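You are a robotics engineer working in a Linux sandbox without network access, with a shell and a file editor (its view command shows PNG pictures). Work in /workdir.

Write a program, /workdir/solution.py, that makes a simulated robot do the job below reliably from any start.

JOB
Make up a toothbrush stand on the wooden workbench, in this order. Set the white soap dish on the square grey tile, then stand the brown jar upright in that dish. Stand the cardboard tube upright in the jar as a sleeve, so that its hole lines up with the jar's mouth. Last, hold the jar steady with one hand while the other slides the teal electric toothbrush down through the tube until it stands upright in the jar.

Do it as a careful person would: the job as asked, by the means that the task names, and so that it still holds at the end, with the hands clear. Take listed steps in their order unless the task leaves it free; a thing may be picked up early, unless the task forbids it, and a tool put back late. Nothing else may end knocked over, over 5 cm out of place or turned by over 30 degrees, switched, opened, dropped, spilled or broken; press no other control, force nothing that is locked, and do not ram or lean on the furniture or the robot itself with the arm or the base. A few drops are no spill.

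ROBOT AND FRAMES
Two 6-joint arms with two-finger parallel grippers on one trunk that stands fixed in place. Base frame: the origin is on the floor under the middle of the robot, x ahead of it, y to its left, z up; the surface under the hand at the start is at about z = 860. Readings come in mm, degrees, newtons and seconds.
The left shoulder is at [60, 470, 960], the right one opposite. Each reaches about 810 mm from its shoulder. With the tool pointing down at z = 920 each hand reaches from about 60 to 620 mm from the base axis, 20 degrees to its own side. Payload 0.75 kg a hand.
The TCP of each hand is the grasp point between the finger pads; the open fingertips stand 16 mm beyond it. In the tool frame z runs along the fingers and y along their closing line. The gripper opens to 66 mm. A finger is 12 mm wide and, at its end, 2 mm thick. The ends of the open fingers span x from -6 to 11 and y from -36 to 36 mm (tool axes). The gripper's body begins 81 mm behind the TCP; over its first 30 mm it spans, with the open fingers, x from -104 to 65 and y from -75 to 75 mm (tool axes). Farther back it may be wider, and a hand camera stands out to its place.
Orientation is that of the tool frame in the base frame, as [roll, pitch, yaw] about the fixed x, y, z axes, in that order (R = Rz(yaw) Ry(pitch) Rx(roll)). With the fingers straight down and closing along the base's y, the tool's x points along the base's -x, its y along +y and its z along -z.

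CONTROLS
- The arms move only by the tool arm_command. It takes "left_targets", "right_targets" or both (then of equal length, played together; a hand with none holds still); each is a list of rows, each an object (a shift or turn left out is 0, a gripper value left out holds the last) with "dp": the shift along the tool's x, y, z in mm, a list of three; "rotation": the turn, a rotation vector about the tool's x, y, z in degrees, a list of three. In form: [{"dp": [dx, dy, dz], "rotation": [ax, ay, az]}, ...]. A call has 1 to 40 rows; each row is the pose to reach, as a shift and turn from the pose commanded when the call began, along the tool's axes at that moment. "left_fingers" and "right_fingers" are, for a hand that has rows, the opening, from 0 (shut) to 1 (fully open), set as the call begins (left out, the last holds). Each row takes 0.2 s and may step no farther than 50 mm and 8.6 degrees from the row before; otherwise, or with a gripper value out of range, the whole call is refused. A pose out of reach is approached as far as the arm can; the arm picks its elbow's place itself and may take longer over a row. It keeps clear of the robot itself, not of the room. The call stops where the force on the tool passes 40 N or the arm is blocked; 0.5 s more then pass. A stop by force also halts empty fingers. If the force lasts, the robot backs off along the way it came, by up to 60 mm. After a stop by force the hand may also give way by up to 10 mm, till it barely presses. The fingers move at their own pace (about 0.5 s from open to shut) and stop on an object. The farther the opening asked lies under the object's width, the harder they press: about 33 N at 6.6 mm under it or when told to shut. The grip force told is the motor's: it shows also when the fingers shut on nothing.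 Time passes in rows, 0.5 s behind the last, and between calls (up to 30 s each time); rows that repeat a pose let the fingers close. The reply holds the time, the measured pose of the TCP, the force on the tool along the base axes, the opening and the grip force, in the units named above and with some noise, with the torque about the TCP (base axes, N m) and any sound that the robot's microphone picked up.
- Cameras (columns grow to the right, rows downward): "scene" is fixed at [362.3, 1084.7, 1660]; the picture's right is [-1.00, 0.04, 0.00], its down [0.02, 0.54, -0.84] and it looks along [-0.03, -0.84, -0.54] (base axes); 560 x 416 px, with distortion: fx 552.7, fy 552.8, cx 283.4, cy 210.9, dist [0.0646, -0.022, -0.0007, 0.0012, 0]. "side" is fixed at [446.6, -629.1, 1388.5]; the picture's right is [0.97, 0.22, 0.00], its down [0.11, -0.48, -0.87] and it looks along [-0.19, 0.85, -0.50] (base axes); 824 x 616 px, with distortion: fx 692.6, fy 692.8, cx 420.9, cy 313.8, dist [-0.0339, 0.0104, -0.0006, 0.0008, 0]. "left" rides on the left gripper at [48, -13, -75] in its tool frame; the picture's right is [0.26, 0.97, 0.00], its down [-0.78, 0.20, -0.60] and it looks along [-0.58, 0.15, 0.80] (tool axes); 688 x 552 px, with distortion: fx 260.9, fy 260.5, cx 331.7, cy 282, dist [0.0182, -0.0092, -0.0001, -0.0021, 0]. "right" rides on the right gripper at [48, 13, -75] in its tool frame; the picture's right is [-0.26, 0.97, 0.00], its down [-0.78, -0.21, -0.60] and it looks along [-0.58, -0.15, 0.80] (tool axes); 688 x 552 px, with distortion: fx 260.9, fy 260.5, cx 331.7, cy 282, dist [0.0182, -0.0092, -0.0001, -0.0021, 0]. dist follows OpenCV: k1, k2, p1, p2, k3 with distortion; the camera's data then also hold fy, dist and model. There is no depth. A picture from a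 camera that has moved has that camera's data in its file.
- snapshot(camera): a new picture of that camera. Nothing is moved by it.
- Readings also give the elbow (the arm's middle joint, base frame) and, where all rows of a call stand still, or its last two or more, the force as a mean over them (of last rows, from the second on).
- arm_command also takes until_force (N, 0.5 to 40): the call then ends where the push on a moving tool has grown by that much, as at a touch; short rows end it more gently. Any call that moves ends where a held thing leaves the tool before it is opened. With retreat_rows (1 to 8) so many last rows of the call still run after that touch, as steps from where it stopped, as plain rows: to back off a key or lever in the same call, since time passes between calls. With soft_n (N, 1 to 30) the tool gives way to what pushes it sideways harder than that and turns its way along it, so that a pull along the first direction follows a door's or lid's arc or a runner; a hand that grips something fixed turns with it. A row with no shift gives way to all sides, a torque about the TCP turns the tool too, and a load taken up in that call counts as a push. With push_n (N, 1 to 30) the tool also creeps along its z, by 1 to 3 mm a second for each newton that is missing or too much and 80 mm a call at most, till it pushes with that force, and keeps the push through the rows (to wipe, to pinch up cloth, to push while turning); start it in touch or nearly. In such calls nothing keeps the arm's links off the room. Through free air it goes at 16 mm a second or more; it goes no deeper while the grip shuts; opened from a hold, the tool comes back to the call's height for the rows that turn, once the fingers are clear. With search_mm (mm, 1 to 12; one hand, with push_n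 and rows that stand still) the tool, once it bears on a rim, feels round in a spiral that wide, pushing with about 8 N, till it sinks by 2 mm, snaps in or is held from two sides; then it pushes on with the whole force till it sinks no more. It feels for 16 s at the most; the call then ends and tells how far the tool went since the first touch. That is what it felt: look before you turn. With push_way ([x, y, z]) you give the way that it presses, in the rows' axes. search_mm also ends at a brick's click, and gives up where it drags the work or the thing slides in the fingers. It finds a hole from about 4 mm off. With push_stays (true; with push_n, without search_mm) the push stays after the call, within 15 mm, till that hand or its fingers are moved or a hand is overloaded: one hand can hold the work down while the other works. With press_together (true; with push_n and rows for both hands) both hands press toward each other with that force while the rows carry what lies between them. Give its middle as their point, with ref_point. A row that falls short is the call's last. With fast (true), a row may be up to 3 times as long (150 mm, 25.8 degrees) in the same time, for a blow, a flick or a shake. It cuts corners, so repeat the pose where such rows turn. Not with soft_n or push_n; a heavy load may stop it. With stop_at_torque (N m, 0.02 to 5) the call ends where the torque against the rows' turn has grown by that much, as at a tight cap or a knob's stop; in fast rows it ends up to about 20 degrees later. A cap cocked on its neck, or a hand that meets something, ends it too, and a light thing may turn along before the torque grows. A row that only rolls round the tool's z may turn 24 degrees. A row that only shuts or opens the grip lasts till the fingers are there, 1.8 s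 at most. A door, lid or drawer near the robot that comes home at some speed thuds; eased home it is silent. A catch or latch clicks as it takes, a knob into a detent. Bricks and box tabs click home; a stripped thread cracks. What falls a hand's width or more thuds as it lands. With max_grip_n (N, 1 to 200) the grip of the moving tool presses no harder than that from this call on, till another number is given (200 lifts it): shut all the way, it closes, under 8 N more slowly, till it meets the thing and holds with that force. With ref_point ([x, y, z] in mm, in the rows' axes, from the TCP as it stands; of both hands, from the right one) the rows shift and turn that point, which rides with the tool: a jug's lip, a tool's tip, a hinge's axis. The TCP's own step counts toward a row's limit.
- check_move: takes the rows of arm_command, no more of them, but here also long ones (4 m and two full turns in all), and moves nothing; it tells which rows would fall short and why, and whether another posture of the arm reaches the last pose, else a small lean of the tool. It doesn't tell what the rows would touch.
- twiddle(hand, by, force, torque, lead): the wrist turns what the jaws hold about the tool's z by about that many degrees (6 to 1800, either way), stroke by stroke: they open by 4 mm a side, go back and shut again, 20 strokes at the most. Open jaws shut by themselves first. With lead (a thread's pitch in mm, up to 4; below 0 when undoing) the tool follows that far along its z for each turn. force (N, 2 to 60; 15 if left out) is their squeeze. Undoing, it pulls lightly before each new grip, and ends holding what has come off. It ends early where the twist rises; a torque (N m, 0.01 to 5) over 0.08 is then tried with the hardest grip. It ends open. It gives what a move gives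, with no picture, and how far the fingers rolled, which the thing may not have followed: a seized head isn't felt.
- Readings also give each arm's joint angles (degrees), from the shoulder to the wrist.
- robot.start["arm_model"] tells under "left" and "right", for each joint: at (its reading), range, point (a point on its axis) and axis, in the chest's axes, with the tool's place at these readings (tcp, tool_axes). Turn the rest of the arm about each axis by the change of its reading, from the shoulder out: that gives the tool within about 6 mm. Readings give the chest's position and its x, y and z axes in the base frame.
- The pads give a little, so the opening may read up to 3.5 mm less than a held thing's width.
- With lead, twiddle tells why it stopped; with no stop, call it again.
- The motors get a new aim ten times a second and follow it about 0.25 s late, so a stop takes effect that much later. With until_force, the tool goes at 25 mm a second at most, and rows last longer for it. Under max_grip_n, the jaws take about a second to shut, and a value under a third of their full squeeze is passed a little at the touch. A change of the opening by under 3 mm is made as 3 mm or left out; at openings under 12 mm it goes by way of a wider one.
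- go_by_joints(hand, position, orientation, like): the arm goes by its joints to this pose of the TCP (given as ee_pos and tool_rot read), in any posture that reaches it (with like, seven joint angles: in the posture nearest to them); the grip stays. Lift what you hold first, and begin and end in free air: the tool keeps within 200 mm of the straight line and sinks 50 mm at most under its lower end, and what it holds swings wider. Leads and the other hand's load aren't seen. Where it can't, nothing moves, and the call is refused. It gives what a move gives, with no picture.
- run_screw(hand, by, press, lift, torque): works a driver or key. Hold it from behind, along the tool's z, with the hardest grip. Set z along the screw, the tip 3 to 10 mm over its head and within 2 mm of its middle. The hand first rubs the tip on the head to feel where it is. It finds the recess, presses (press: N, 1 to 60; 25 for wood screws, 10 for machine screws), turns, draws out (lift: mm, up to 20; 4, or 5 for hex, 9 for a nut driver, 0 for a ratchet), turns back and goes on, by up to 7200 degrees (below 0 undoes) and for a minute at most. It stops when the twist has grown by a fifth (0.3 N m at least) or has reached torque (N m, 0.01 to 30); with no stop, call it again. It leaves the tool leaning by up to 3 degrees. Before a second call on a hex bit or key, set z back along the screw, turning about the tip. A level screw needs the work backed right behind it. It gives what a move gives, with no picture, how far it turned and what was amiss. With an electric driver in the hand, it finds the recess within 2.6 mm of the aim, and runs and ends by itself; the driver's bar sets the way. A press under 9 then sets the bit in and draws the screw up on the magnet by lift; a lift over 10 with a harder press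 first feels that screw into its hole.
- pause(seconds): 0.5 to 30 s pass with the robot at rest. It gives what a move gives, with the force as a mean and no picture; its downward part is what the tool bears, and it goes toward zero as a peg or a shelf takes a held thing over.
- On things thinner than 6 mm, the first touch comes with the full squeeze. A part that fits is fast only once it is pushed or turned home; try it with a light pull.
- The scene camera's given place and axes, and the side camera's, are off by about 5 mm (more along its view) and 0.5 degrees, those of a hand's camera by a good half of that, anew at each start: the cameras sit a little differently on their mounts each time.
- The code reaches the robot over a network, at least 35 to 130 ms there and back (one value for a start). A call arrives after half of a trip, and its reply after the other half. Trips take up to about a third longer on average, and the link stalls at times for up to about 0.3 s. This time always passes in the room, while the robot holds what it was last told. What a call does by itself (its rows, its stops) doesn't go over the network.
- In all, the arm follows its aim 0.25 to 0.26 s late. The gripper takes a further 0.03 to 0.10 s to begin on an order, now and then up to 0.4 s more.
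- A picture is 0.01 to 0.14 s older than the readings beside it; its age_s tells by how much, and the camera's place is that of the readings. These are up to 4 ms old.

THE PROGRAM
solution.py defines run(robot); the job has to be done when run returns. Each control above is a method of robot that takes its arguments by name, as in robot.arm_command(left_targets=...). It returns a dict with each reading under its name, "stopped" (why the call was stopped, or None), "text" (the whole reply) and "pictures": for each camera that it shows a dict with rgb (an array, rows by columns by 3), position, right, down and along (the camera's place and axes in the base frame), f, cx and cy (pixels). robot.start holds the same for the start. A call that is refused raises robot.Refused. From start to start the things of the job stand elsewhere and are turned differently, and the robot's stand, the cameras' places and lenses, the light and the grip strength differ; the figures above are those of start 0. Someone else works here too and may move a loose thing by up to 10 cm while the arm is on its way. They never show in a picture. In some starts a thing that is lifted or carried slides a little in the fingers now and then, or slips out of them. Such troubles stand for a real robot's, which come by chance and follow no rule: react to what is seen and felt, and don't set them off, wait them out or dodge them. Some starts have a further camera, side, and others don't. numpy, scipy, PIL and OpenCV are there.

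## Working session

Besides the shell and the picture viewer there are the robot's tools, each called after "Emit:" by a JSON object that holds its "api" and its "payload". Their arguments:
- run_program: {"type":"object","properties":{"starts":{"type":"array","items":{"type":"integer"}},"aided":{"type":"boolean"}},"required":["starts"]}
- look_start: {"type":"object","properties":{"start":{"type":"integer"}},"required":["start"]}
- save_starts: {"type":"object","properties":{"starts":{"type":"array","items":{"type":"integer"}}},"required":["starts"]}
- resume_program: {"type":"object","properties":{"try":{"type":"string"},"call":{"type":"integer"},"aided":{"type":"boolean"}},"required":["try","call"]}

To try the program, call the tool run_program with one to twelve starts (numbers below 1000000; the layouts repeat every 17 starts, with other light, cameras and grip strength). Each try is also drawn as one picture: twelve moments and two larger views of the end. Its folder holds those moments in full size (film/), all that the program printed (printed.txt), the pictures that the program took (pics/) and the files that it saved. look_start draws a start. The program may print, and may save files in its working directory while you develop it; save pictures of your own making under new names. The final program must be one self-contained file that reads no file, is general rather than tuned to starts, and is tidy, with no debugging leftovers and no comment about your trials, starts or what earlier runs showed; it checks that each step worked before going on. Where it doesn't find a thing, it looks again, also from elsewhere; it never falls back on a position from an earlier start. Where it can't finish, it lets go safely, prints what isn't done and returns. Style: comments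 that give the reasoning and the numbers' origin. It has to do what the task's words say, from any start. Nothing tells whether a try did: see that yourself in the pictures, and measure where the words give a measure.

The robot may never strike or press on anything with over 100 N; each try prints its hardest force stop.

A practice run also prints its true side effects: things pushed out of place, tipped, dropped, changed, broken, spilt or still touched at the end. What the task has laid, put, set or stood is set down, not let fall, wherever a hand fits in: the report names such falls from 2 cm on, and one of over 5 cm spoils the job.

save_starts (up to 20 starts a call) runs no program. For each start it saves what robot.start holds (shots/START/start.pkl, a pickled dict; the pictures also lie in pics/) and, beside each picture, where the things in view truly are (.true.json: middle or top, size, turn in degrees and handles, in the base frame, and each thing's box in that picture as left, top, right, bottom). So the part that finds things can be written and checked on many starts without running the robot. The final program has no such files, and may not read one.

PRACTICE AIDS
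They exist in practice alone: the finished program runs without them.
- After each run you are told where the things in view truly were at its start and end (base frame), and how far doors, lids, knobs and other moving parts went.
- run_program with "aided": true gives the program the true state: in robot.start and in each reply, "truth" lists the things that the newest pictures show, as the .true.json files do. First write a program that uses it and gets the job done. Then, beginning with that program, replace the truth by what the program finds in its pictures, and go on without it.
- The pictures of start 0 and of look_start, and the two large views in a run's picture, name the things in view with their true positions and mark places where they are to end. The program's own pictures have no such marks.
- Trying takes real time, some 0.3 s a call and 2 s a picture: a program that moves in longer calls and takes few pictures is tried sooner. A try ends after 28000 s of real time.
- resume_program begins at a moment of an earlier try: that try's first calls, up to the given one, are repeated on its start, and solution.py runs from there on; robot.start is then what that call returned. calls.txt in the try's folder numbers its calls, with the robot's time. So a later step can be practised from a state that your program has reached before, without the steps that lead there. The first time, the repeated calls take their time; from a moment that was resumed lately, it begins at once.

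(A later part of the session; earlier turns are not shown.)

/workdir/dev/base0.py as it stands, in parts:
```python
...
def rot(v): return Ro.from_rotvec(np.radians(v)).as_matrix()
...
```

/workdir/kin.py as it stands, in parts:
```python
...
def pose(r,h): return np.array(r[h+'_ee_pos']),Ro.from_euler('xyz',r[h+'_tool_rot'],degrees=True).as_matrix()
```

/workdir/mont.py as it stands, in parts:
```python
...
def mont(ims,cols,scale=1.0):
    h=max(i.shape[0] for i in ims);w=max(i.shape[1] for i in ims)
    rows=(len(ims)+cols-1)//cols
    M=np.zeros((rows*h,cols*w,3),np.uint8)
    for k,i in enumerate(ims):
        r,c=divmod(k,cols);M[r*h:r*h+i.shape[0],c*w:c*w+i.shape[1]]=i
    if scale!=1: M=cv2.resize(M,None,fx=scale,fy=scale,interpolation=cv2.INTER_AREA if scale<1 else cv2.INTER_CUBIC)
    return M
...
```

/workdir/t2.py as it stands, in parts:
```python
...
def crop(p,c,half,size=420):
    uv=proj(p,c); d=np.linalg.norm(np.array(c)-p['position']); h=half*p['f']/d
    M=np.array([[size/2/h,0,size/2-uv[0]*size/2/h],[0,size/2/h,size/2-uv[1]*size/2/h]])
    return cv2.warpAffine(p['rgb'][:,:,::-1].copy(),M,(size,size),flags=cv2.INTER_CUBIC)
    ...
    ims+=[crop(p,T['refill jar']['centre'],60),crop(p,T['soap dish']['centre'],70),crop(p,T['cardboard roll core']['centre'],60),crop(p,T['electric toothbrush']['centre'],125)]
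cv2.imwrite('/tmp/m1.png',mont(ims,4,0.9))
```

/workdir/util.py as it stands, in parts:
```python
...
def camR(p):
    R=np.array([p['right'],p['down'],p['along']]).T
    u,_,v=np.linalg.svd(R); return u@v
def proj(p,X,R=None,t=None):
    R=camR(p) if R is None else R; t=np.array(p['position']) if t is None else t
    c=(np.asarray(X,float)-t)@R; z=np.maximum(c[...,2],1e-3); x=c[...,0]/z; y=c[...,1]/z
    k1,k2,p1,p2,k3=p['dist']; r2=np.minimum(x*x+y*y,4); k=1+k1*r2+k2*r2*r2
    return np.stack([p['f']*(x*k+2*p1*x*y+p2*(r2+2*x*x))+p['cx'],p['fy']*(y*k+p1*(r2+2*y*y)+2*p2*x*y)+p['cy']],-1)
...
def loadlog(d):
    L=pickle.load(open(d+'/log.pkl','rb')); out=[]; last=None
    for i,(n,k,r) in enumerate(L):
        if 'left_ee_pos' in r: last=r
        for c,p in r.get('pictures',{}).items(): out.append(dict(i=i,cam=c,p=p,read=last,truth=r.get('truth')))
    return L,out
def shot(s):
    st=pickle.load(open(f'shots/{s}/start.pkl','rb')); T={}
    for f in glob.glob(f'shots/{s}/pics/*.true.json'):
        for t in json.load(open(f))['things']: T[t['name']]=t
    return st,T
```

Emit:
{"api": "run_program", "payload": {"starts": [1,7,8,13], "aided": true}}

```text
start 1: the program ran to its end; ended at 129 s after 92 calls; force stops 0; side effects: none; picture: runs/003_start1/film.png
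truly, at the start (base frame, mm): soap dish middle [295.0, -144.0, 871.0], turned 93.0 degrees; spare floor tile middle [359.0, 98.0, 864.0], turned 112.0 degrees; refill jar middle [438.0, -160.0, 897.0], turned 115.0 degrees; cardboard roll core middle [375.0, 270.0, 880.0], turned 90.0 degrees; electric toothbrush middle [463.0, 334.0, 971.0], turned -165.0 degrees; soap blank middle [537.0, -75.0, 869.0], turned -126.0 degrees; soap end middle [571.0, 150.0, 865.0], turned -114.0 degrees; soap end middle [580.0, 90.0, 865.0], turned -64.0 degrees; soap blank middle [562.0, -185.0, 869.0], turned -103.0 degrees; soap end middle [582.0, 30.0, 865.0], turned -69.0 degrees; soap blank middle [547.0, -270.0, 869.0], turned -62.0 degrees; travel soap case lid middle [525.0, -380.0, 891.0], turned to -0.0 degrees (shut 0.0, open 100.0); scaled tap aerator middle [580.0, 300.0, 867.0], turned -90.0 degrees; travel soap case middle [527.0, -380.0, 874.0], turned -90.0 degrees
truly, at the end (base frame, mm): soap dish middle [295.0, -144.0, 871.0], turned 93.0 degrees; spare floor tile middle [359.0, 98.0, 864.0], turned 112.0 degrees; refill jar middle [438.0, -160.0, 897.0], turned 115.0 degrees; cardboard roll core middle [375.0, 270.0, 880.0], turned 90.0 degrees; electric toothbrush middle [463.0, 334.0, 971.0], turned -165.0 degrees; jaw of peg one middle [294.0, -535.0, 865.0], turned to -0.0 degrees (shut 0.0, open 16.0); spring clothes peg middle [301.0, -541.0, 865.0], turned -103.0 degrees; jaw of peg four middle [334.0, -536.0, 865.0], turned to -0.0 degrees (shut 0.0, open 16.0); spring clothes peg middle [341.0, -541.0, 865.0], turned -99.0 degrees; jaw of peg two middle [294.0, -636.0, 865.0], turned to -0.0 degrees (shut 0.0, open 16.0); spring clothes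 peg middle [301.0, -641.0, 865.0], turned -98.0 degrees; jaw of peg five middle [334.0, -636.0, 865.0], turned to -0.0 degrees (shut 0.0, open 16.0); spring clothes peg middle [341.0, -641.0, 865.0], turned -98.0 degrees; travel soap case lid middle [525.0, -380.0, 891.0], turned to -0.0 degrees (shut 0.0, open 100.0); travel soap case middle [527.0, -380.0, 874.0], turned -90.0 degrees; jaw of peg three middle [293.0, -736.0, 865.0], turned to -0.0 degrees (shut 0.0, open 16.0)
truly, parts that move: travel soap case lid turns from 0 (shut) to 100 (open) degrees: -0 at the start, -0 to -0 on the way, -0 at the end; jaw of peg one turns from 0 (shut) to 16 (open) degrees: -0 at the start, -0 to -0 on the way, -0 at the end; jaw of peg four turns from 0 (shut) to 16 (open) degrees: -0 at the start, -0 to -0 on the way, -0 at the end; jaw of peg two turns from 0 (shut) to 16 (open) degrees: -0 at the start, -0 to -0 on the way, -0 at the end; jaw of peg five turns from 0 (shut) to 16 (open) degrees: -0 at the start, -0 to -0 on the way, -0 at the end; jaw of peg three turns from 0 (shut) to 16 (open) degrees: -0 at the start, -0 to -0 on the way, -0 at the end; soap press die slides from 0 (shut) to 28 (open) mm: 0 at the start, 0 to 0 on the way, 0 at the end; soap press lever turns from 0 (shut) to 62 (open) degrees: -0 at the start, -0 to -0 on the way, -0 at the end
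[-0.25 -1.18  0.39  0.22  0.04 -0.13] None
right 21 [ 69.  15.  63. -21.  74. 133.] lag [ 0.06  0.55 -0.15 -0.09 -0.59  0.55] None
right 18 [ 66.  17.  60.  -0. 108.   1.] lag [-0.38  0.63 -0.39  0.33  0.05 -0.23] None
right 6 [61. 11. 73. -1. 95. 38.] lag [-0.15 -1.44  0.15 -0.04  0.25  0.18] None
right 13 [ 48.  32.  45.  13.  93. 129.] lag [ 0.09  0.69 -0.62 -0.15 -0.21  0.39] None
right 14 [62. 23. 69.  3. 96. 31.] lag [-0.17 -1.6   0.5   0.13  0.07 -0.59] None
right 3 [55. 10. 74.  4. 90. 41.] lag [-0.42 -1.16  0.27  0.15 -0.11  0.01] None
right 9 [ 62.   2.  86.  -4. 100. -24.] lag [-0.04 -1.03  0.43  0.07  0.09 -0.58] None
right 6 [ 35.  12.  89.  12.  73. -65.] lag [ 0.07  0.9   0.12 -0.15 -0.35  0.2 ] None
right 6 [  33.   -4.  101.   15.   57. -109.] lag [ 0.23 -1.36  0.24 -0.55 -0.12  0.3 ] None
right 18 [ 10. -35. 110.   0. 100.  10.] lag [ 1.5 -0.1  0.  -1.3  0.1  1.4] None
left 15 [79.  6. 84.  1. 82. 77.] lag [ 0.05  0.75 -0.01  0.51 -0.77  0.19] None
left 5 [ 61. -10. 106.   8.  60.  86.] lag [ 0.18 -0.64  0.64  0.07 -0.74  0.64] None
left 2 [52. -4. 91. 10. 78. 64.] lag [ 0.17  1.04 -0.75 -0.16  0.19  0.12] None
left 10 [ 14. -23. 112.  16.  80. -45.] lag [ 0.37 -0.39  0.12 -0.53 -0.19 -0.05] None
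left 7 [66.  2. 87.  2. 99. 15.] lag [ 0.49  1.1  -1.11 -0.03  0.52  0.33] None
left 4 [63.  3. 99. -2. 74. 40.] lag [-0.15  0.9   0.22 -0.08 -0.09  0.27] None
left 2 [ 55.  -4. 101.  -1.  82.  31.] lag [ 0.2  -0.83  0.37  0.07  0.35  0.12] None
left 13 [ 83. -26. 136. -38.  28. 153.] lag [-0.14 -0.31  0.06  0.71 -0.51 -0.37] None
left 18 [59. 11. 79. -0. 93. -0.] lag [-0.25  0.98 -0.88  0.26  0.65 -0.28] None
left 21 [ 51.  16.  79.  10.  70. 153.] lag [-0.16  0.71 -0.01  0.1   0.    0.11] None
left 18 [ 48.  -7. 113.   0.  64.  10.] lag [ 0.17 -0.6   0.18 -0.32 -0.04  0.03] None
left 6 [ 42.  -3. 106.  14.  63. -44.] lag [ 0.19  0.89 -0.65 -0.08 -0.22 -0.02] None
left 8 [ 41. -41. 146. -13.  27. -72.] lag [-0.39 -0.29  0.28 -0.36 -0.42 -0.53] None
left 17 [ 60.  -8. 101.   5.  80.  49.] lag [ 0.23  0.74 -0.59  0.22  0.37  0.18] None
left 6 [ 60.  13.  74.   2. 101.  10.] lag [ 0.1   0.69 -0.62 -0.15  0.36  0.06] None
left 10 [ 41. -10. 106.  -7.  62. -79.] lag [ 0.13 -0.9   0.26 -0.67 -0.02  0.09] None
left 6 [ 47.  38.  40.  -3. 105. -46.] lag [ 0.15  0.46 -0.42 -0.3   0.1   0.05] None
left 7 [44.  8. 83.  2. 97.  1.] lag [ 0.24 -0.94  0.01 -0.39 -0.32  0.58] None
left 8 [ 10. -35. 110.   0. 100.  10.] lag [ 0.4 -0.7  0.4 -1.   0.6  0.4] None

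start 7: the program ran to its end; ended at 141 s after 88 calls; force stops 0; side effects: none; picture: runs/003_start7/film.png
truly, at the start (base frame, mm): soap dish middle [435.0, -214.0, 871.0], turned 178.0 degrees; spare floor tile middle [420.0, 42.0, 864.0], turned -136.0 degrees; refill jar middle [389.0, -119.0, 897.0], turned -87.0 degrees; cardboard roll core middle [375.0, 220.0, 880.0], turned 90.0 degrees; electric toothbrush middle [494.0, 346.0, 971.0], turned 69.0 degrees; soap blank middle [537.0, -125.0, 869.0], turned -126.0 degrees; soap end middle [571.0, 100.0, 865.0], turned -114.0 degrees; soap blank middle [562.0, -235.0, 869.0], turned -103.0 degrees; soap end middle [580.0, 40.0, 865.0], turned -64.0 degrees; soap blank middle [547.0, -320.0, 869.0], turned -62.0 degrees; soap end middle [582.0, -20.0, 865.0], turned -69.0 degrees; scaled tap aerator middle [580.0, 250.0, 867.0], turned -90.0 degrees; tap aerator middle [589.0, 290.0, 867.0], turned -90.0 degrees
truly, at the end (base frame, mm): soap dish middle [435.0, -214.0, 871.0], turned 178.0 degrees; spare floor tile middle [420.0, 42.0, 864.0], turned -136.0 degrees; refill jar middle [389.0, -119.0, 897.0], turned -87.0 degrees; cardboard roll core middle [375.0, 220.0, 880.0], turned 90.0 degrees; electric toothbrush middle [494.0, 346.0, 971.0], turned 69.0 degrees; jaw of peg one middle [294.0, -585.0, 865.0], turned to -0.0 degrees (shut 0.0, open 16.0); spring clothes peg middle [301.0, -591.0, 865.0], turned -103.0 degrees; jaw of peg four middle [334.0, -586.0, 865.0], turned to -0.0 degrees (shut 0.0, open 16.0); spring clothes peg middle [341.0, -591.0, 865.0], turned -99.0 degrees; jaw of peg two middle [294.0, -686.0, 865.0], turned to -0.0 degrees (shut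 0.0, open 16.0); spring clothes peg middle [301.0, -691.0, 865.0], turned -98.0 degrees; travel soap case lid middle [525.0, -430.0, 891.0], turned to -0.0 degrees (shut 0.0, open 100.0); jaw of peg five middle [334.0, -686.0, 865.0], turned to -0.0 degrees (shut 0.0, open 16.0); spring clothes peg middle [341.0, -691.0, 865.0], turned -98.0 degrees; travel soap case middle [527.0, -430.0, 874.0], turned -90.0 degrees; candle cup middle [297.0, 730.0, 886.0], turned -90.0 degrees
truly, parts that move: jaw of peg one turns from 0 (shut) to 16 (open) degrees: -0 at the start, -0 to -0 on the way, -0 at the end; jaw of peg four turns from 0 (shut) to 16 (open) degrees: -0 at the start, -0 to -0 on the way, -0 at the end; jaw of peg two turns from 0 (shut) to 16 (open) degrees: -0 at the start, -0 to -0 on the way, -0 at the end; travel soap case lid turns from 0 (shut) to 100 (open) degrees: -0 at the start, -0 to -0 on the way, -0 at the end; jaw of peg five turns from 0 (shut) to 16 (open) degrees: -0 at the start, -0 to -0 on the way, -0 at the end; soap press die slides from 0 (shut) to 28 (open) mm: 0 at the start, 0 to 0 on the way, 0 at the end; soap press tray slides from 0 (shut) to 85 (open) mm: 0 at the start, 0 to 0 on the way, 0 at the end; soap press lever turns from 0 (shut) to 62 (open) degrees: -0 at the start, -0 to -0 on the way, -0 at the end
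ght 15 [ 62. -10. 106. -12.  71.  42.] lag [ 0.12 -0.8   0.28 -0.05  0.1  -0.5 ] None
right 5 [ 55.  -9. 107.  11.  66.  60.] lag [-0.21  0.64  0.56  0.25 -0.47  0.1 ] None
right 9 [ 43.   4. 100.   1.  73. -15.] lag [ 0.27  0.6  -0.42 -0.45 -0.01  0.13] None
right 20 [  68.    9.   81.  -41.   65. -128.] lag [ 0.15  0.28  0.08 -0.33 -0.64  0.11] None
right 13 [ 40. -12. 108.  -5.  70. -69.] lag [ 0.11 -1.08  0.28 -0.24  0.37  0.4 ] None
right 16 [ 56.  13.  85. -12.  76.  75.] lag [ 0.27  0.71 -0.67 -0.09  0.14  0.37] None
right 5 [ 70.   6.  90. -12.  76.  49.] lag [ 0.26 -0.91 -0.12  0.07  0.03 -0.31] None
right 21 [  54.   34.   43.  -23.   87. -136.] lag [-0.06  0.38 -0.25 -0.32 -0.25 -0.21] None
right 12 [ 50.   7.  70.  -7.  90. -46.] lag [ 0.09 -1.48  0.69 -0.26 -0.04  0.54] None
right 14 [ 66. -13. 106.   1.  54.  74.] lag [-0.13 -0.92  0.19  0.48 -0.11 -0.35] None
right 7 [56.  3. 78. -0. 97. 18.] lag [-0.08  0.64 -0.45 -0.11  0.17 -0.26] None
right 10 [ 10. -35. 110.   0. 100.  10.] lag [ 1.4  0.1 -0.5 -0.9  0.5  1.2] None
left 13 [ 69.   6.  94. -20.  68.  50.] lag [-0.04  0.85 -0.58 -0.35 -0.56  0.33] None
left 15 [ 52.  35.  49.  10.  84. 133.] lag [ 0.06  0.63 -0.69  0.   -0.03  0.47] None
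left 12 [63. 13. 72. -0. 94. 53.] lag [ 0.33 -1.43  0.2  -0.24  0.36 -0.09] None
left 7 [ 61.  29.  55.  -4.  87. 106.] lag [-0.22  0.37 -0.11 -0.11 -0.55  0.28] None
left 11 [46.  1. 88. -0. 91.  7.] lag [ 0.15 -1.03  0.44 -0.28  0.21  0.18] None
left 15 [  40.   10.   90.   18.   50. -114.] lag [-0.05  0.61  0.22 -0.04 -0.17  0.05] None
left 11 [ 79.  -5. 118. -70.  48. -74.] lag [-0.17 -1.1   0.76 -0.39 -0.51  0.39] None
left 21 [67.  8. 88. -7. 73. 32.] lag [-0.4   0.87 -0.87  0.7   0.23 -0.22] None
left 19 [ 45.   2.  97.   9.  34. 153.] lag [ 0.16 -1.14  0.07 -0.81 -0.12  1.28] None
left 23 [ 41.  29.  48.   2.  98. -24.] lag [-0.11  0.63 -0.62 -0.24  0.16 -0.19] None
left 4 [ 42.  31.  61.  15.  79. -46.] lag [ 0.15  0.69  0.12 -0.01  0.09 -0.26] None
left 18 [ 66.  22.  63. -13.  81. 122.] lag [ 0.2  -1.77  0.68 -0.42 -0.15  0.35] None
left 9 [ 43.  -7. 109.  26.  54.  32.] lag [-0.28 -0.74  0.08  0.37  0.06 -0.38] None
left 9 [ 70.  43.  26.  -3. 106. 114.] lag [-0.    0.88 -1.16 -0.05  0.41  0.27] None
left 19 [ 45.  -2. 108. -19.  50. -38.] lag [-0.19 -1.25  0.79 -0.56 -0.57 -0.14] None
left 9 [48. 26. 60.  0. 95. 14.] lag [ 0.26  0.71 -0.48 -0.13 -0.01  0.5 ] None
left 12 [ 10. -35. 110.   0. 100.  10.] lag [ 1.  -0.3  0.  -0.9  0.4  0.9] None

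start 8: the program ran to its end; ended at 133 s after 88 calls; force stops 0; side effects: none; picture: runs/003_start8/film.png
truly, at the start (base frame, mm): soap dish middle [352.0, -106.0, 871.0], turned 94.0 degrees; spare floor tile middle [417.0, 111.0, 864.0], turned -99.0 degrees; refill jar middle [451.0, -32.0, 897.0], turned 167.0 degrees; cardboard roll core middle [375.0, 270.0, 880.0], turned 90.0 degrees; electric toothbrush middle [442.0, 411.0, 971.0], turned -176.0 degrees; soap blank middle [537.0, -75.0, 869.0], turned -126.0 degrees; soap end middle [571.0, 150.0, 865.0], turned -114.0 degrees; soap end middle [580.0, 90.0, 865.0], turned -64.0 degrees; soap blank middle [562.0, -185.0, 869.0], turned -103.0 degrees; scaled tap aerator middle [580.0, 300.0, 867.0], turned -90.0 degrees; soap end middle [582.0, 30.0, 865.0], turned -69.0 degrees; tap aerator middle [589.0, 340.0, 867.0], turned -90.0 degrees; soap blank middle [547.0, -270.0, 869.0], turned -62.0 degrees; tap aerator middle [579.0, 380.0, 867.0], turned -90.0 degrees
truly, at the end (base frame, mm): soap dish middle [352.0, -106.0, 871.0], turned 94.0 degrees; spare floor tile middle [417.0, 111.0, 864.0], turned -99.0 degrees; refill jar middle [451.0, -32.0, 897.0], turned 167.0 degrees; cardboard roll core middle [375.0, 270.0, 880.0], turned 90.0 degrees; electric toothbrush middle [442.0, 411.0, 971.0], turned -176.0 degrees; jaw of peg one middle [295.0, -535.0, 865.0], turned to -0.0 degrees (shut 0.0, open 16.0); spring clothes peg middle [301.0, -541.0, 865.0], turned -103.0 degrees; jaw of peg four middle [334.0, -536.0, 865.0], turned to -0.0 degrees (shut 0.0, open 16.0); spring clothes peg middle [341.0, -541.0, 865.0], turned -99.0 degrees; jaw of peg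 two middle [294.0, -636.0, 865.0], turned to -0.0 degrees (shut 0.0, open 16.0); spring clothes peg middle [301.0, -641.0, 865.0], turned -98.0 degrees; jaw of peg five middle [334.0, -636.0, 865.0], turned to -0.0 degrees (shut 0.0, open 16.0); spring clothes peg middle [341.0, -641.0, 865.0], turned -98.0 degrees; travel soap case lid middle [526.0, -380.0, 891.0], turned to -0.0 degrees (shut 0.0, open 100.0); travel soap case middle [527.0, -380.0, 874.0], turned -90.0 degrees; jaw of peg three middle [294.0, -736.0, 865.0], turned to -0.0 degrees (shut 0.0, open 16.0)
truly, parts that move: jaw of peg one turns from 0 (shut) to 16 (open) degrees: -0 at the start, -0 to -0 on the way, -0 at the end; jaw of peg four turns from 0 (shut) to 16 (open) degrees: -0 at the start, -0 to -0 on the way, -0 at the end; jaw of peg two turns from 0 (shut) to 16 (open) degrees: -0 at the start, -0 to -0 on the way, -0 at the end; jaw of peg five turns from 0 (shut) to 16 (open) degrees: -0 at the start, -0 to -0 on the way, -0 at the end; travel soap case lid turns from 0 (shut) to 100 (open) degrees: -0 at the start, -0 to -0 on the way, -0 at the end; jaw of peg three turns from 0 (shut) to 16 (open) degrees: -0 at the start, -0 to -0 on the way, -0 at the end; soap press die slides from 0 (shut) to 28 (open) mm: 0 at the start, 0 to 0 on the way, 0 at the end; soap press tray slides from 0 (shut) to 85 (open) mm: 0 at the start, 0 to 0 on the way, 0 at the end
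e
right 19 [ 74. -24. 133. -11.  28.  98.] lag [-0.14 -0.48  0.27  1.29 -0.45 -1.03] None
right 5 [ 79.   5. 103. -46.  27. 142.] lag [ 0.04  0.52 -0.4   0.92 -0.24 -0.9 ] None
right 12 [ 50.   6.  96.  31.  35. 144.] lag [ 0.17  0.81 -0.55 -0.43 -0.09  0.71] None
right 21 [ 62.  22.  52.   1. 109.  23.] lag [ 0.18  0.85 -0.56 -0.26  0.31 -0.36] None
right 3 [55. 15. 75. -1. 84. -4.] lag [-0.06 -1.54  0.53 -0.11 -0.41 -0.09] None
right 4 [ 40.   3. 104.  14.  48. -40.] lag [-0.08 -1.4   0.81 -0.24 -0.94 -0.13] None
right 22 [ 47.  11.  79.  18.  54. 139.] lag [ 0.3   1.03 -0.89 -0.3   0.07  0.55] None
right 12 [52. 17. 61. 13. 84. 53.] lag [ 0.52  0.95 -0.93 -0.44  0.53  0.23] None
right 11 [ 51.  22.  66.  -0.  92. -32.] lag [-0.06  0.91 -0.09 -0.34  0.48 -0.05] None
right 20 [  64.    3.   97.  -36.   37. -142.] lag [ 0.11 -1.21  0.16 -0.12 -0.27 -0.14] None
right 10 [  29.   17.   79.   17.   59. -138.] lag [ 0.55  0.56 -0.47 -0.93 -0.1   0.99] None
right 21 [ 10. -35. 110.   0. 100.  10.] lag [ 1.6 -0.3  0.2 -1.5  0.1  1.5] None
left 8 [ 42.   7.  71.  -0. 106. -12.] lag [ 0.57  0.82 -0.83 -0.42  0.37 -0.21] None
left 5 [ 48.  27.  48.   4. 112.  28.] lag [ 0.26  0.54 -0.38 -0.07  0.04  0.33] None
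left 5 [ 75.   7.  95. -17.  70.  77.] lag [ 0.   -1.11 -0.07  0.12 -0.3  -0.01] None
left 5 [47. 12. 73. -1. 93. 38.] lag [-0.44  0.8  -0.85  0.29  0.53 -0.46] None
left 9 [ 38.  13.  81.  -1.  87. -40.] lag [-0.21  0.54  0.41 -0.21 -0.3  -0.27] None
left 17 [ 57.  32.  51.  -3.  89. 109.] lag [ 0.07  0.43 -0.71 -0.06  0.01  0.41] None
left 9 [ 36. -15. 121.  42.  47.  33.] lag [-0.53 -0.54 -0.    0.5   0.04 -0.84] None
left 11 [ 45.  34.  49.  11.  84. 131.] lag [ 0.23  0.14  0.32 -0.26 -0.34  0.26] None
left 16 [47.  8. 76. -0. 95.  9.] lag [ 0.27 -1.37  0.26 -0.21  0.33 -0.05] None
left 4 [ 50. -21. 119.  -8.  68.  29.] lag [ 0.56 -0.65  0.24 -0.56 -0.08  0.88] None
left 6 [53. 20. 63.  0. 97. 70.] lag [ 0.14  1.11 -1.13  0.08  0.69  0.22] None
left 14 [ 34.   3.  90.  11.  80. -56.] lag [-0.21 -1.25  0.05  0.15  0.1  -0.2 ] None
left 15 [ 70.  -2.  91.  -2.  73. 103.] lag [-0.16 -1.11  0.24  0.21 -0.32 -0.03] None
left 9 [ 55.  -6. 113.  -4.  51.  22.] lag [-0.22 -1.05  0.03  0.15  0.05 -0.47] None
left 20 [  62.  -10.  115.  -50.   51. -100.] lag [ 0.17 -0.91  0.08  0.03 -0.06 -0.62] None
left 22 [ 61. -22. 119.  -5.  75.  42.] lag [ 0.03 -0.71  0.19  0.09  0.37  0.55] None
left 7 [ 10. -35. 110.   0. 100.  10.] lag [ 1.1 -0.1 -1.2 -0.8  0.6  1. ] None

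start 13: the program ran to its end; ended at 118 s after 92 calls; force stops 0; side effects: none; picture: runs/003_start13/film.png
truly, at the start (base frame, mm): soap dish middle [292.0, -163.0, 871.0], turned 93.0 degrees; spare floor tile middle [383.0, 27.0, 864.0], turned -48.0 degrees; refill jar middle [440.0, -126.0, 897.0], turned 89.0 degrees; cardboard roll core middle [375.0, 170.0, 880.0], turned 90.0 degrees; electric toothbrush middle [399.0, 288.0, 971.0], turned -7.0 degrees; soap blank middle [537.0, -175.0, 869.0], turned -126.0 degrees; soap end middle [571.0, 50.0, 865.0], turned -114.0 degrees; soap end middle [582.0, -70.0, 865.0], turned -69.0 degrees; scaled tap aerator middle [580.0, 200.0, 867.0], turned -90.0 degrees; soap end middle [580.0, -10.0, 865.0], turned -64.0 degrees; soap blank middle [562.0, -285.0, 869.0], turned -103.0 degrees; tap aerator middle [589.0, 240.0, 867.0], turned -90.0 degrees; tap aerator middle [579.0, 280.0, 867.0], turned -90.0 degrees; soap blank middle [547.0, -370.0, 869.0], turned -62.0 degrees
truly, at the end (base frame, mm): soap dish middle [292.0, -163.0, 871.0], turned 93.0 degrees; spare floor tile middle [383.0, 27.0, 864.0], turned -48.0 degrees; refill jar middle [461.0, -79.0, 897.0], turned 90.0 degrees; cardboard roll core middle [375.0, 170.0, 880.0], turned 90.0 degrees; electric toothbrush middle [399.0, 288.0, 971.0], turned -7.0 degrees; jaw of peg one middle [294.0, -635.0, 865.0], turned to -0.0 degrees (shut 0.0, open 16.0); spring clothes peg middle [301.0, -641.0, 865.0], turned -103.0 degrees; jaw of peg four middle [334.0, -636.0, 865.0], turned to -0.0 degrees (shut 0.0, open 16.0); spring clothes peg middle [341.0, -641.0, 865.0], turned -99.0 degrees; candle cup middle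 [297.0, 680.0, 886.0], turned -90.0 degrees; travel soap case lid middle [525.0, -480.0, 891.0], turned to -0.0 degrees (shut 0.0, open 100.0); travel soap case middle [527.0, -480.0, 874.0], turned -90.0 degrees; jaw of peg two middle [294.0, -736.0, 865.0], turned to -0.0 degrees (shut 0.0, open 16.0); spring clothes peg middle [301.0, -741.0, 865.0], turned -98.0 degrees; candle cup middle [292.0, 755.0, 886.0], turned -90.0 degrees; jaw of peg five middle [334.0, -736.0, 865.0], turned to -0.0 degrees (shut 0.0, open 16.0)
truly, parts that move: jaw of peg one turns from 0 (shut) to 16 (open) degrees: -0 at the start, -0 to -0 on the way, -0 at the end; jaw of peg four turns from 0 (shut) to 16 (open) degrees: -0 at the start, -0 to -0 on the way, -0 at the end; travel soap case lid turns from 0 (shut) to 100 (open) degrees: -0 at the start, -0 to -0 on the way, -0 at the end; jaw of peg two turns from 0 (shut) to 16 (open) degrees: -0 at the start, -0 to -0 on the way, -0 at the end; jaw of peg five turns from 0 (shut) to 16 (open) degrees: -0 at the start, -0 to -0 on the way, -0 at the end; soap mill crank turns from 0 (shut) to 360 (open) degrees: 0 at the start, 0 to 0 on the way, 0 at the end; soap press tray slides from 0 (shut) to 85 (open) mm: 0 at the start, 0 to 0 on the way, 0 at the end; soap flake drawer slides from 0 (shut) to 82 (open) mm: 0 at the start, 0 to 0 on the way, 0 at the end
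0.28  0.28 -0.27] None
right 10 [ 33.  -3. 101.  -9.  66. -64.] lag [-0.12 -1.18  0.45 -0.51 -0.18  0.28] None
right 4 [ 37.  -9. 108.   4.  64. -92.] lag [ 0.42 -0.61  0.   -0.47 -0.25  0.12] None
right 3 [ 48.  10.  84.  -2.  80. -88.] lag [ 0.24  0.26  0.59 -0.61 -0.63  0.3 ] None
right 11 [60. 12. 80. -0. 87. 12.] lag [ 0.08  0.56  0.02 -0.15 -0.14  0.32] None
right 11 [ 58. -15. 119.  -7.  38.  88.] lag [-0.12 -0.75  0.25 -0.43 -0.03  0.43] None
right 4 [ 76. -18. 108.  -5.  66.  92.] lag [ 0.39 -0.44 -0.39  0.35 -0.29  0.47] None
right 4 [ 72.  -6.  96. -15.  83.  70.] lag [-0.19  0.77 -0.63 -0.08  0.13 -0.02] None
right 13 [ 34.   6.  86.  -4.  72. -71.] lag [ 0.18  0.76 -0.76 -0.45 -0.01  0.18] None
right 4 [ 49.  22.  68.  -2.  93. -34.] lag [ 0.1   0.5  -0.65 -0.12  0.29  0.45] None
right 12 [ 10. -35. 110.   0. 100.  10.] lag [ 1.5  0.   0.1 -1.1  0.1  1.5] None
left 7 [ 72. -39. 133. -16.  61.  40.] lag [ 0.12  0.49 -0.48 -0.05 -0.13 -0.06] None
left 6 [53. 11. 82. -3. 80. 22.] lag [-0.14  0.63 -0.32  0.01  0.33 -0.09] None
left 4 [ 65. -12. 114. -19.  65.  60.] lag [ 0.21 -0.86  0.35 -0.33 -0.08  0.31] None
left 8 [ 49.  -1.  86.   1.  92. -16.] lag [-0.05  1.15 -0.74 -0.04  0.38  0.04] None
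left 5 [70.  9. 88. -6. 74. 37.] lag [-0.38  1.16 -0.6   0.22  0.38 -0.6 ] None
left 2 [74. 18. 71. -4. 88. 52.] lag [-0.07  0.88 -1.02  0.42  0.64 -0.06] None
left 4 [ 62.   0. 104.  -2.  65.  19.] lag [-0.11 -0.76 -0.06  0.26 -0.24 -0.4 ] None
left 3 [ 68. -10.  97.  -5.  85.  36.] lag [ 0.33 -0.72 -1.16 -0.15  0.91  0.33] None
left 6 [72.  2. 79. -1. 88. 85.] lag [-0.    1.15 -0.98  0.41  0.42  0.08] None
left 8 [72.  2. 81. -5. 86. 25.] lag [-0.25  0.83 -0.06  0.13 -0.09 -0.35] None
left 22 [  69.   29.   50.  -31.   67. -140.] lag [-0.29  0.47 -0.26  0.04 -0.39 -0.46] None
left 4 [  57.   17.   62.  -16.   84. -143.] lag [-0.05 -1.04 -0.65  0.18  0.69 -0.04] None
left 4 [  59.   23.   81.  -30.   47. -123.] lag [ 0.05  0.49  0.33 -0.39 -0.41 -0.01] None
left 12 [ 46.  17.  59.  -8.  90. -65.] lag [-0.08 -1.42 -0.82 -0.25  0.54  0.22] None
left 21 [ 67.  15.  70.  -4.  82. 120.] lag [ 0.04 -1.46  0.3   0.33 -0.37  0.02] None
left 9 [70. 13. 88. -5. 76. 53.] lag [-0.02 -1.42  0.6   0.05 -0.42 -0.5 ] None
left 5 [ 58.  42.  33.   5. 111.  32.] lag [-0.05  0.61 -0.17  0.03  0.13 -0.09] None
left 8 [ 90.   7.  94. -30.  74.  98.] lag [-0.05 -1.64  0.08  0.36  0.2  -0.53] None
left 16 [ 10. -35. 110.   0. 100.  10.] lag [ 1.  -0.4  0.2 -1.   0.2  0.9] None
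```

```bash
cd /workdir; cat > t4.py <<'E'
from kin import *
L,V=loadlog('runs/003_start8')
xs=np.arange(200,620,1.5); ys=np.arange(-350,450,1.5)
G=np.stack(list(np.meshgrid(xs,ys,indexing='ij'))+[np.full((len(xs),len(ys)),860.)],-1)
ims=[]
for v in [V[k] for k in (4,7,8,14,16,18,20,30,34,36,40,42)]:
    p=v['p']; uv=proj(p,G).astype(np.float32)
    im=cv2.remap(p['rgb'][:,:,::-1].copy(),uv[...,0],uv[...,1],cv2.INTER_LINEAR)
    cv2.putText(im,v['cam'],(5,18),0,0.55,(0,255,255),1); ims.append(im)
cv2.imwrite('/tmp/m1.png',mont(ims,3,1))
E
python3 t4.py
```

```text
(no output)
```

View /tmp/m1.png

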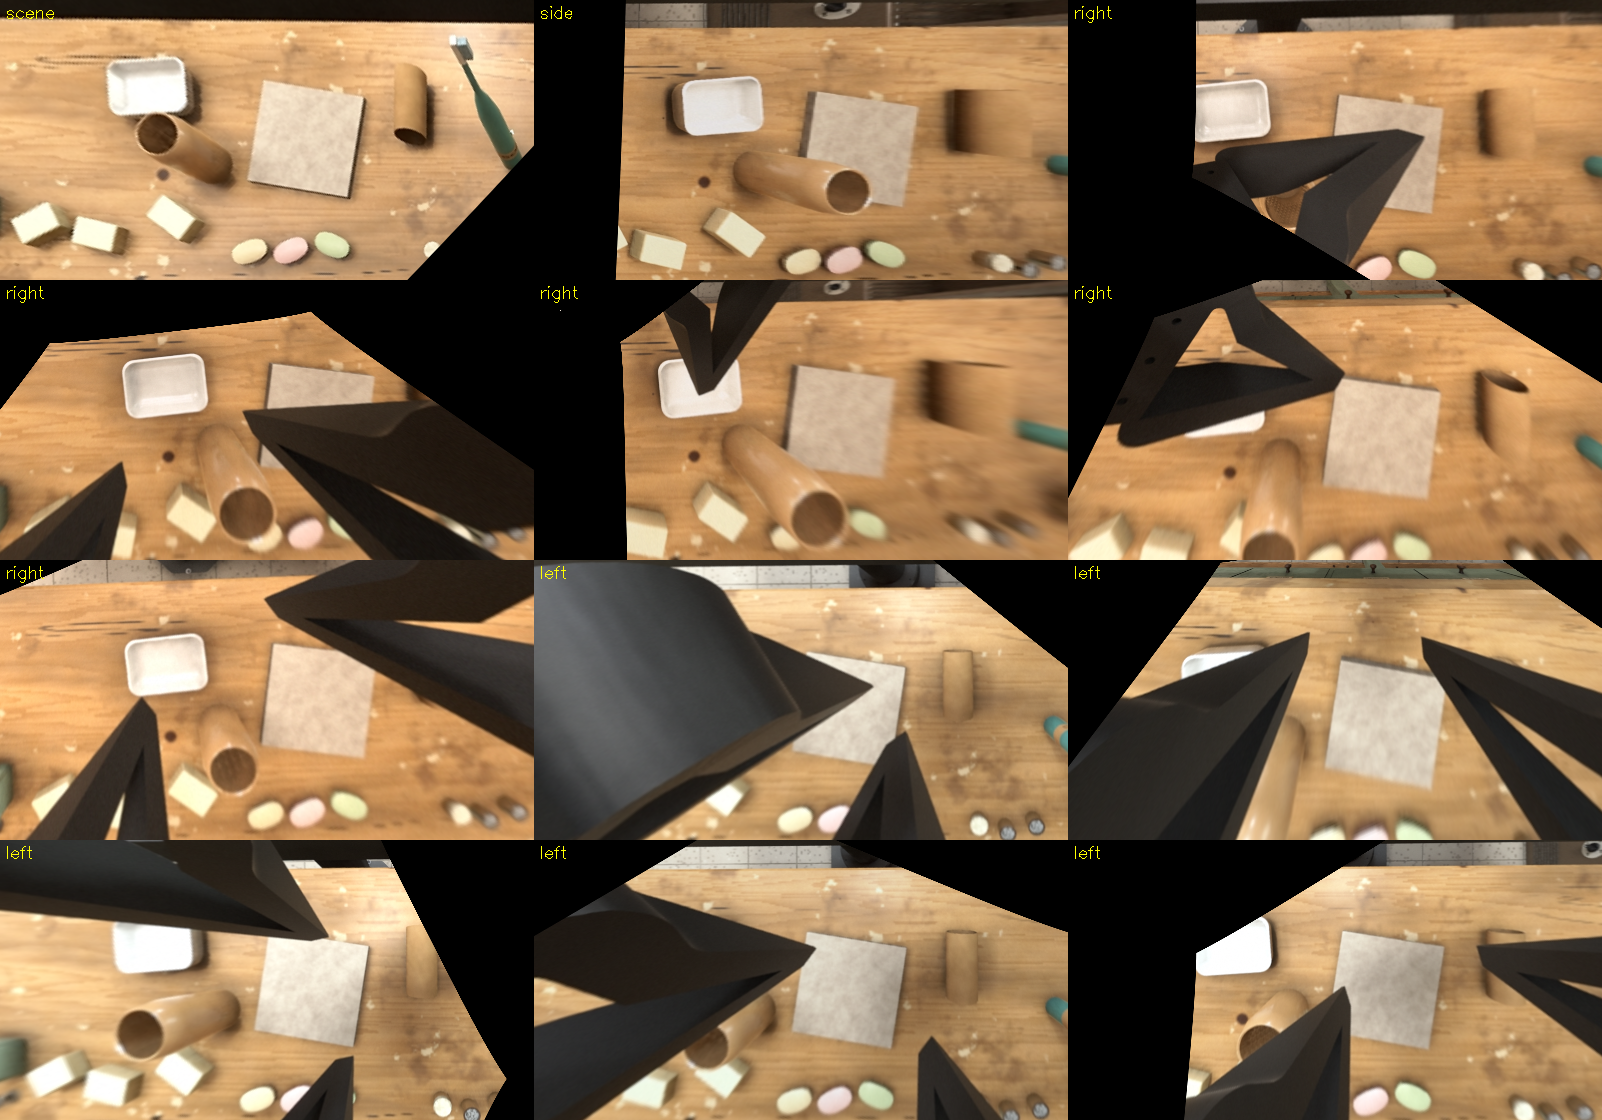

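```bash
cd /workdir; cat > t5.py <<'E'
from kin import *
L,V=loadlog('runs/003_start8')
ims=[]
for v in V[8:13]:
    print(v['cam'],v['read']['right_gripper_width'])
p=V[12]['p']; pm,Rm=pose(V[12]['read'],'right'); print((np.array(p['position'])-pm)@Rm, (Rm.T@camR(p)).T.round(4))
p=V[40]['p']; pm,Rm=pose(V[40]['read'],'left'); print((np.array(p['position'])-pm)@Rm, (Rm.T@camR(p)).T.round(4))
def g(v):
    im=(255*(v['p']['rgb'][:,:,::-1]/255.)**0.55).astype(np.uint8); im=cv2.resize(im[150:],None,fx=1.4,fy=1.4,interpolation=cv2.INTER_CUBIC)
    for x in range(0,688,50): cv2.putText(im,str(x),(int(x*1.4),12),0,0.4,(255,0,0),1); cv2.line(im,(int(x*1.4),0),(int(x*1.4),8),(255,0,0))
    for y in range(150,552,50): cv2.putText(im,str(y),(0,int((y-150)*1.4)),0,0.4,(255,0,0),1)
    return im
cv2.imwrite('/tmp/m1.png',mont([g(V[k]) for k in (12,9,10,11)],2,1))
E
python3 t5.py
```

```text
right 66.0
right 44.0
right 22.0
right 0.0
right 66.0
[ 49.04515027  13.47085838 -74.82091425] [[-0.2563  0.9666 -0.002 ]
 [-0.7752 -0.2067 -0.597 ]
 [-0.5774 -0.1515  0.8023]]
[ 47.94036126 -13.28415801 -74.83650785] [[ 0.2547  0.967   0.0012]
 [-0.7757  0.2051 -0.5968]
 [-0.5774  0.1511  0.8024]]
```

View /tmp/m1.png

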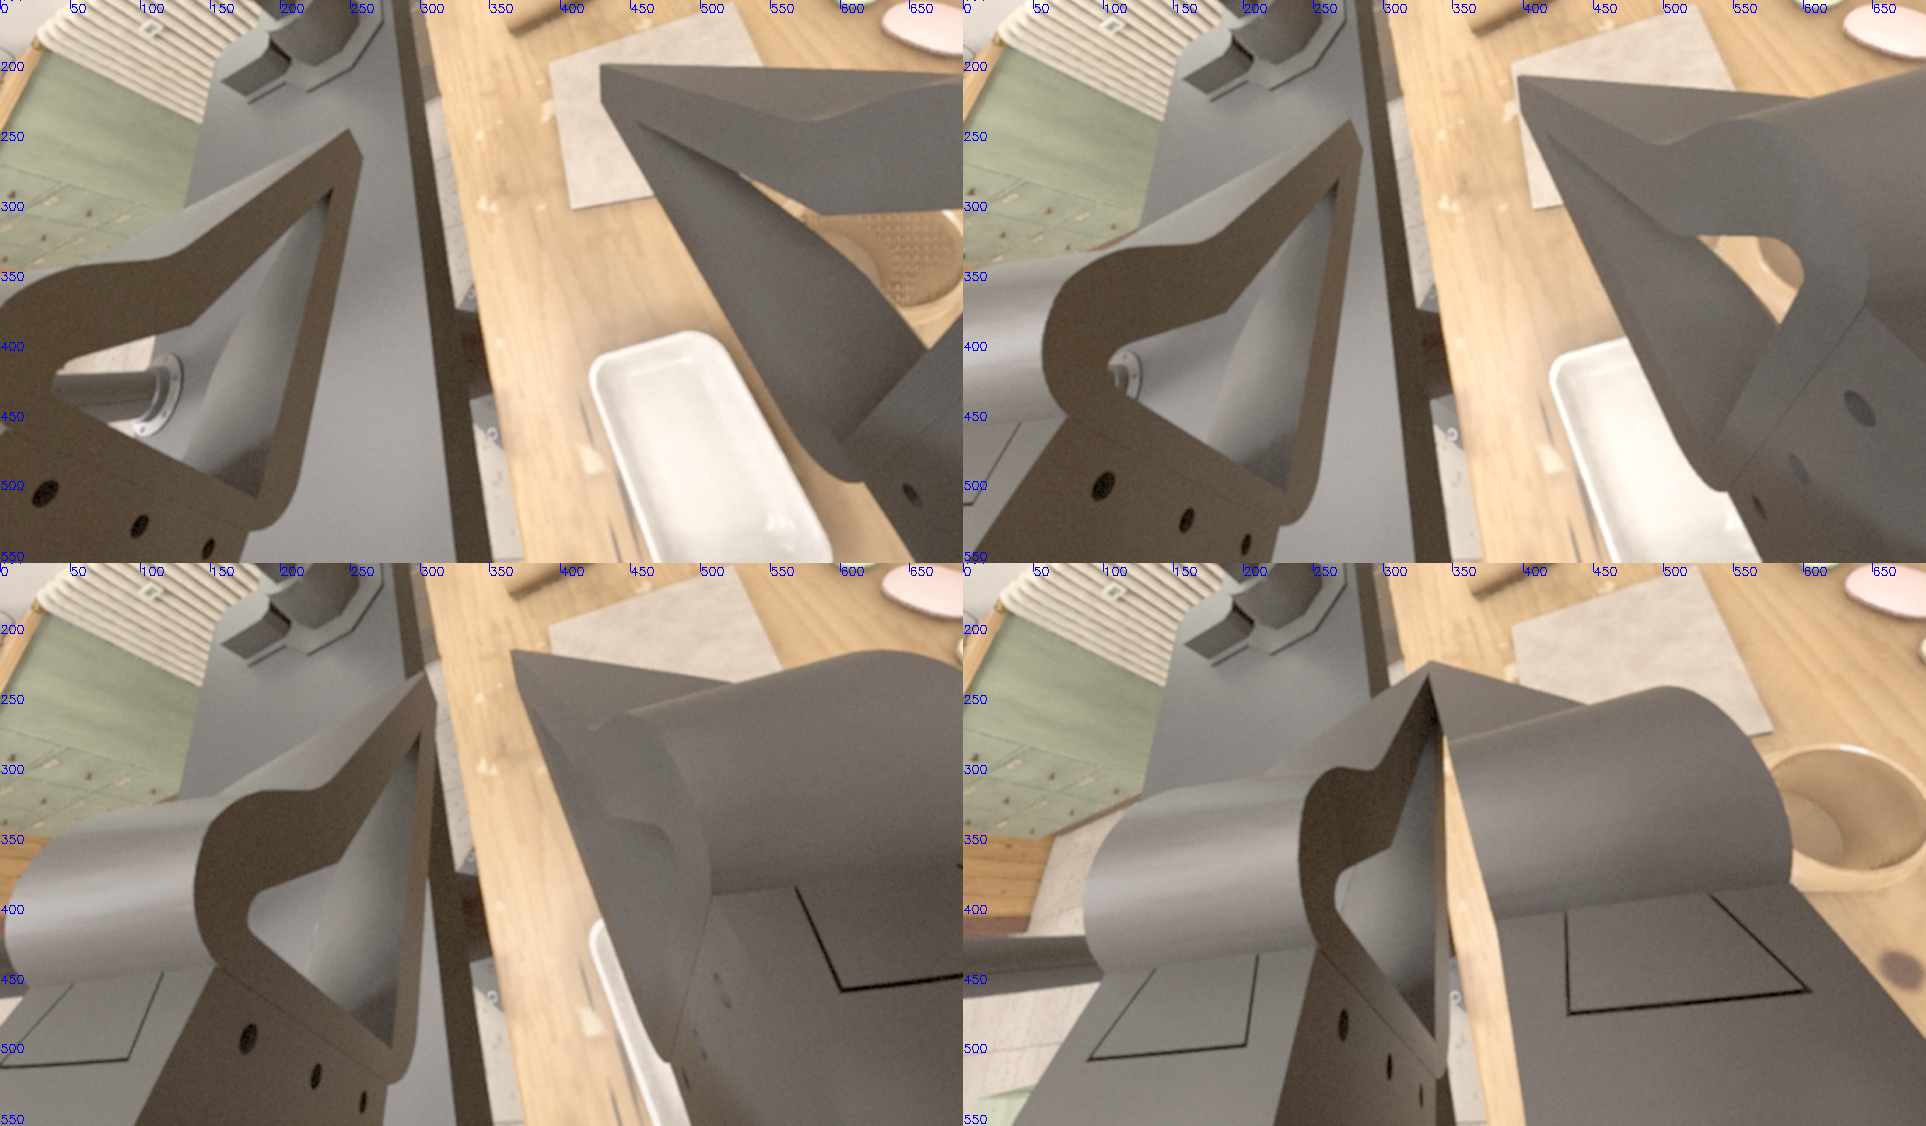

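```bash
cd /workdir; cat > t6.py <<'E'
from kin import *
from scipy.optimize import least_squares
from scipy.sparse import lil_matrix
np.set_printoptions(suppress=True,precision=2,linewidth=200)
# nominal mounts from the start readings
M={}
for h in('left','right'):
    ts=[];Rs=[]
    for s in range(17):
        st,T=shot(s); p=st['pictures'][h]; pm,Rm=pose(st,h); ts.append((np.array(p['position'])-pm)@Rm); Rs.append(Rm.T@camR(p))
    M[h]=(np.mean(ts,0),Ro.from_matrix(Rs).mean().as_matrix()); print(h,M[h][0],np.std(ts,0),M[h][1].T.round(4).tolist())
def ray(p,uv,R):
    x=cv2.undistortPoints(np.array([[uv]],float),np.array([[p['f'],0,p['cx']],[0,p['fy'],p['cy']],[0,0,1]]),p['dist'])[0,0]
    return R@np.r_[x,1]
L,V=loadlog('runs/003_start8'); p=V[12]['p']; t,R=M['right']
def tri(obs):
    f=lambda X:np.concatenate([proj(p,np.array([X[0],s*(X[1]+w/2),X[2]]),R,t)-uv for s,w,uv in obs])
    r=least_squares(f,[0,0,0.]); return r.x,np.abs(r.fun).max()
print('A',tri([(-1,66,(249,245)),(-1,44,(276,239)),(-1,22,(303,231)),(-1,0,(333,223)),(1,66,(429,198)),(1,44,(396,206)),(1,22,(364,215))]))
print('B',tri([(-1,66,(259,265)),(-1,44,(285,258)),(1,66,(429,224)),(1,44,(398,232)),(1,22,(369,240))]))
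print('notch',tri([(-1,66,(178,529)),(-1,44,(227,526)),(-1,22,(276,521)),(1,66,(617,496)),(1,44,(547,502))]))
print('C',tri([(-1,66,(213,485)),(-1,44,(255,481)),(-1,22,(297,476)),(1,66,(575,467)),(1,44,(516,471))]))
print('knee',tri([(-1,66,(125,335)),(-1,44,(170,323)),(-1,22,(227,313)),(1,66,(580,238)),(1,44,(500,254)),(1,22,(422,270))]))
print('bulge',tri([(-1,44,(57,405)),(-1,22,(139,388)),(-1,0,(240,368)),(1,44,(646,350))]))
pickle.dump(M,open('mounts.pkl','wb'))
E
python3 t6.py
```

```text
left [ 47.9  -13.23 -74.94] [0.13 0.14 0.17] [[0.2557, 0.9667, 0.0001], [-0.7758, 0.2053, -0.5967], [-0.5769, 0.1525, 0.8025]]
right [ 48.93  13.49 -74.81] [0.22 0.11 0.17] [[-0.2563, 0.9666, 0.0003], [-0.7757, -0.2056, -0.5967], [-0.5767, -0.1532, 0.8025]]
A (array([ 2.23,  4.92, 34.07]), np.float64(14.232259287665215))
B (array([-10.1 ,   6.75,  34.89]), np.float64(7.653664445968047))
notch (array([-40.68,  21.22, -56.22]), np.float64(20.728227840077977))
C (array([-56.  ,  23.16, -43.29]), np.float64(19.76692663986023))
knee (array([ 14.97,  15.35, -30.44]), np.float64(25.616595406779425))
bulge (array([ 15.29,  20.3 , -50.82]), np.float64(52.827433828489575))
```

```bash
cd /workdir; cat >> t6.py <<'E'
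O={'A':[(-1,66,(249,245)),(-1,44,(276,239)),(-1,22,(303,231)),(-1,0,(333,223)),(1,66,(429,198)),(1,44,(396,206)),(1,22,(364,215))],
'B':[(-1,66,(259,265)),(-1,44,(285,258)),(1,66,(429,224)),(1,44,(398,232)),(1,22,(369,240))],
'notch':[(-1,66,(178,529)),(-1,44,(227,526)),(-1,22,(276,521)),(1,66,(617,496)),(1,44,(547,502))],
'C':[(-1,66,(213,485)),(-1,44,(255,481)),(-1,22,(297,476)),(1,66,(575,467)),(1,44,(516,471))],
'knee':[(-1,66,(125,335)),(-1,44,(170,323)),(-1,22,(227,313)),(1,66,(580,238)),(1,44,(500,254)),(1,22,(422,270))],
'hole':[(-1,66,(100,528)),(-1,44,(160,524)),(-1,22,(225,519)),(-1,0,(304,512))]}
def f(x):
    out=[x[:3]/2,x[3:6]/.3]
    for i,(k,obs) in enumerate(O.items()):
        X=x[6+3*i:9+3*i]
        out+=[proj(p,np.array([X[0],s*(X[1]+w/2),X[2]]),rot(x[3:6])@R,t+x[:3])-uv for s,w,uv in obs]
    return np.concatenate(out)
r=least_squares(f,np.zeros(6+3*len(O))); print(r.x[:6]); print(dict(zip(O,r.x[6:].reshape(-1,3).round(1).tolist()))); print(r.fun.round(1))
E
python3 t6.py | tail -5
```

```text
bulge (array([ 15.29,  20.3 , -50.82]), np.float64(52.827433828489575))
[ 0.   -3.23  0.    0.73  0.    0.65]
{'A': [12.4, -0.2, 10.3], 'B': [3.9, -1.1, 8.8], 'notch': [-14.4, 7.7, -61.6], 'C': [-23.6, 8.4, -53.0], 'knee': [22.4, 6.7, -40.2], 'hole': [6.2, 5.7, -65.4]}
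[ 0.  -1.6  0.   2.4  0.   2.2 -0.5 -0.5  0.3 -1.5  2.1 -0.8  2.1 -0.3  2.3  0.2  1.3  0.8  0.8  0.1  0.5 -0.2  1.5  0.4  2.1  0.1  0.6 -0.2 -1.5 -0.8  1.3 -2.6 -0.8 -2.3  0.4 -0.4  2.3  2.  -1.2
  2.   1.5  5.  -1.3  5.6 -2.1  7.  -2.7 -7.4 -1.  -6.4 -2.2 -1.4  2.   0.3 -2.3 -0.7 -0.6  0.1 -2.   1.2  1.9  0.7 -1.1 -1.7 -0.1 -0.8  2.6  0.  -1.4  2.2]
```

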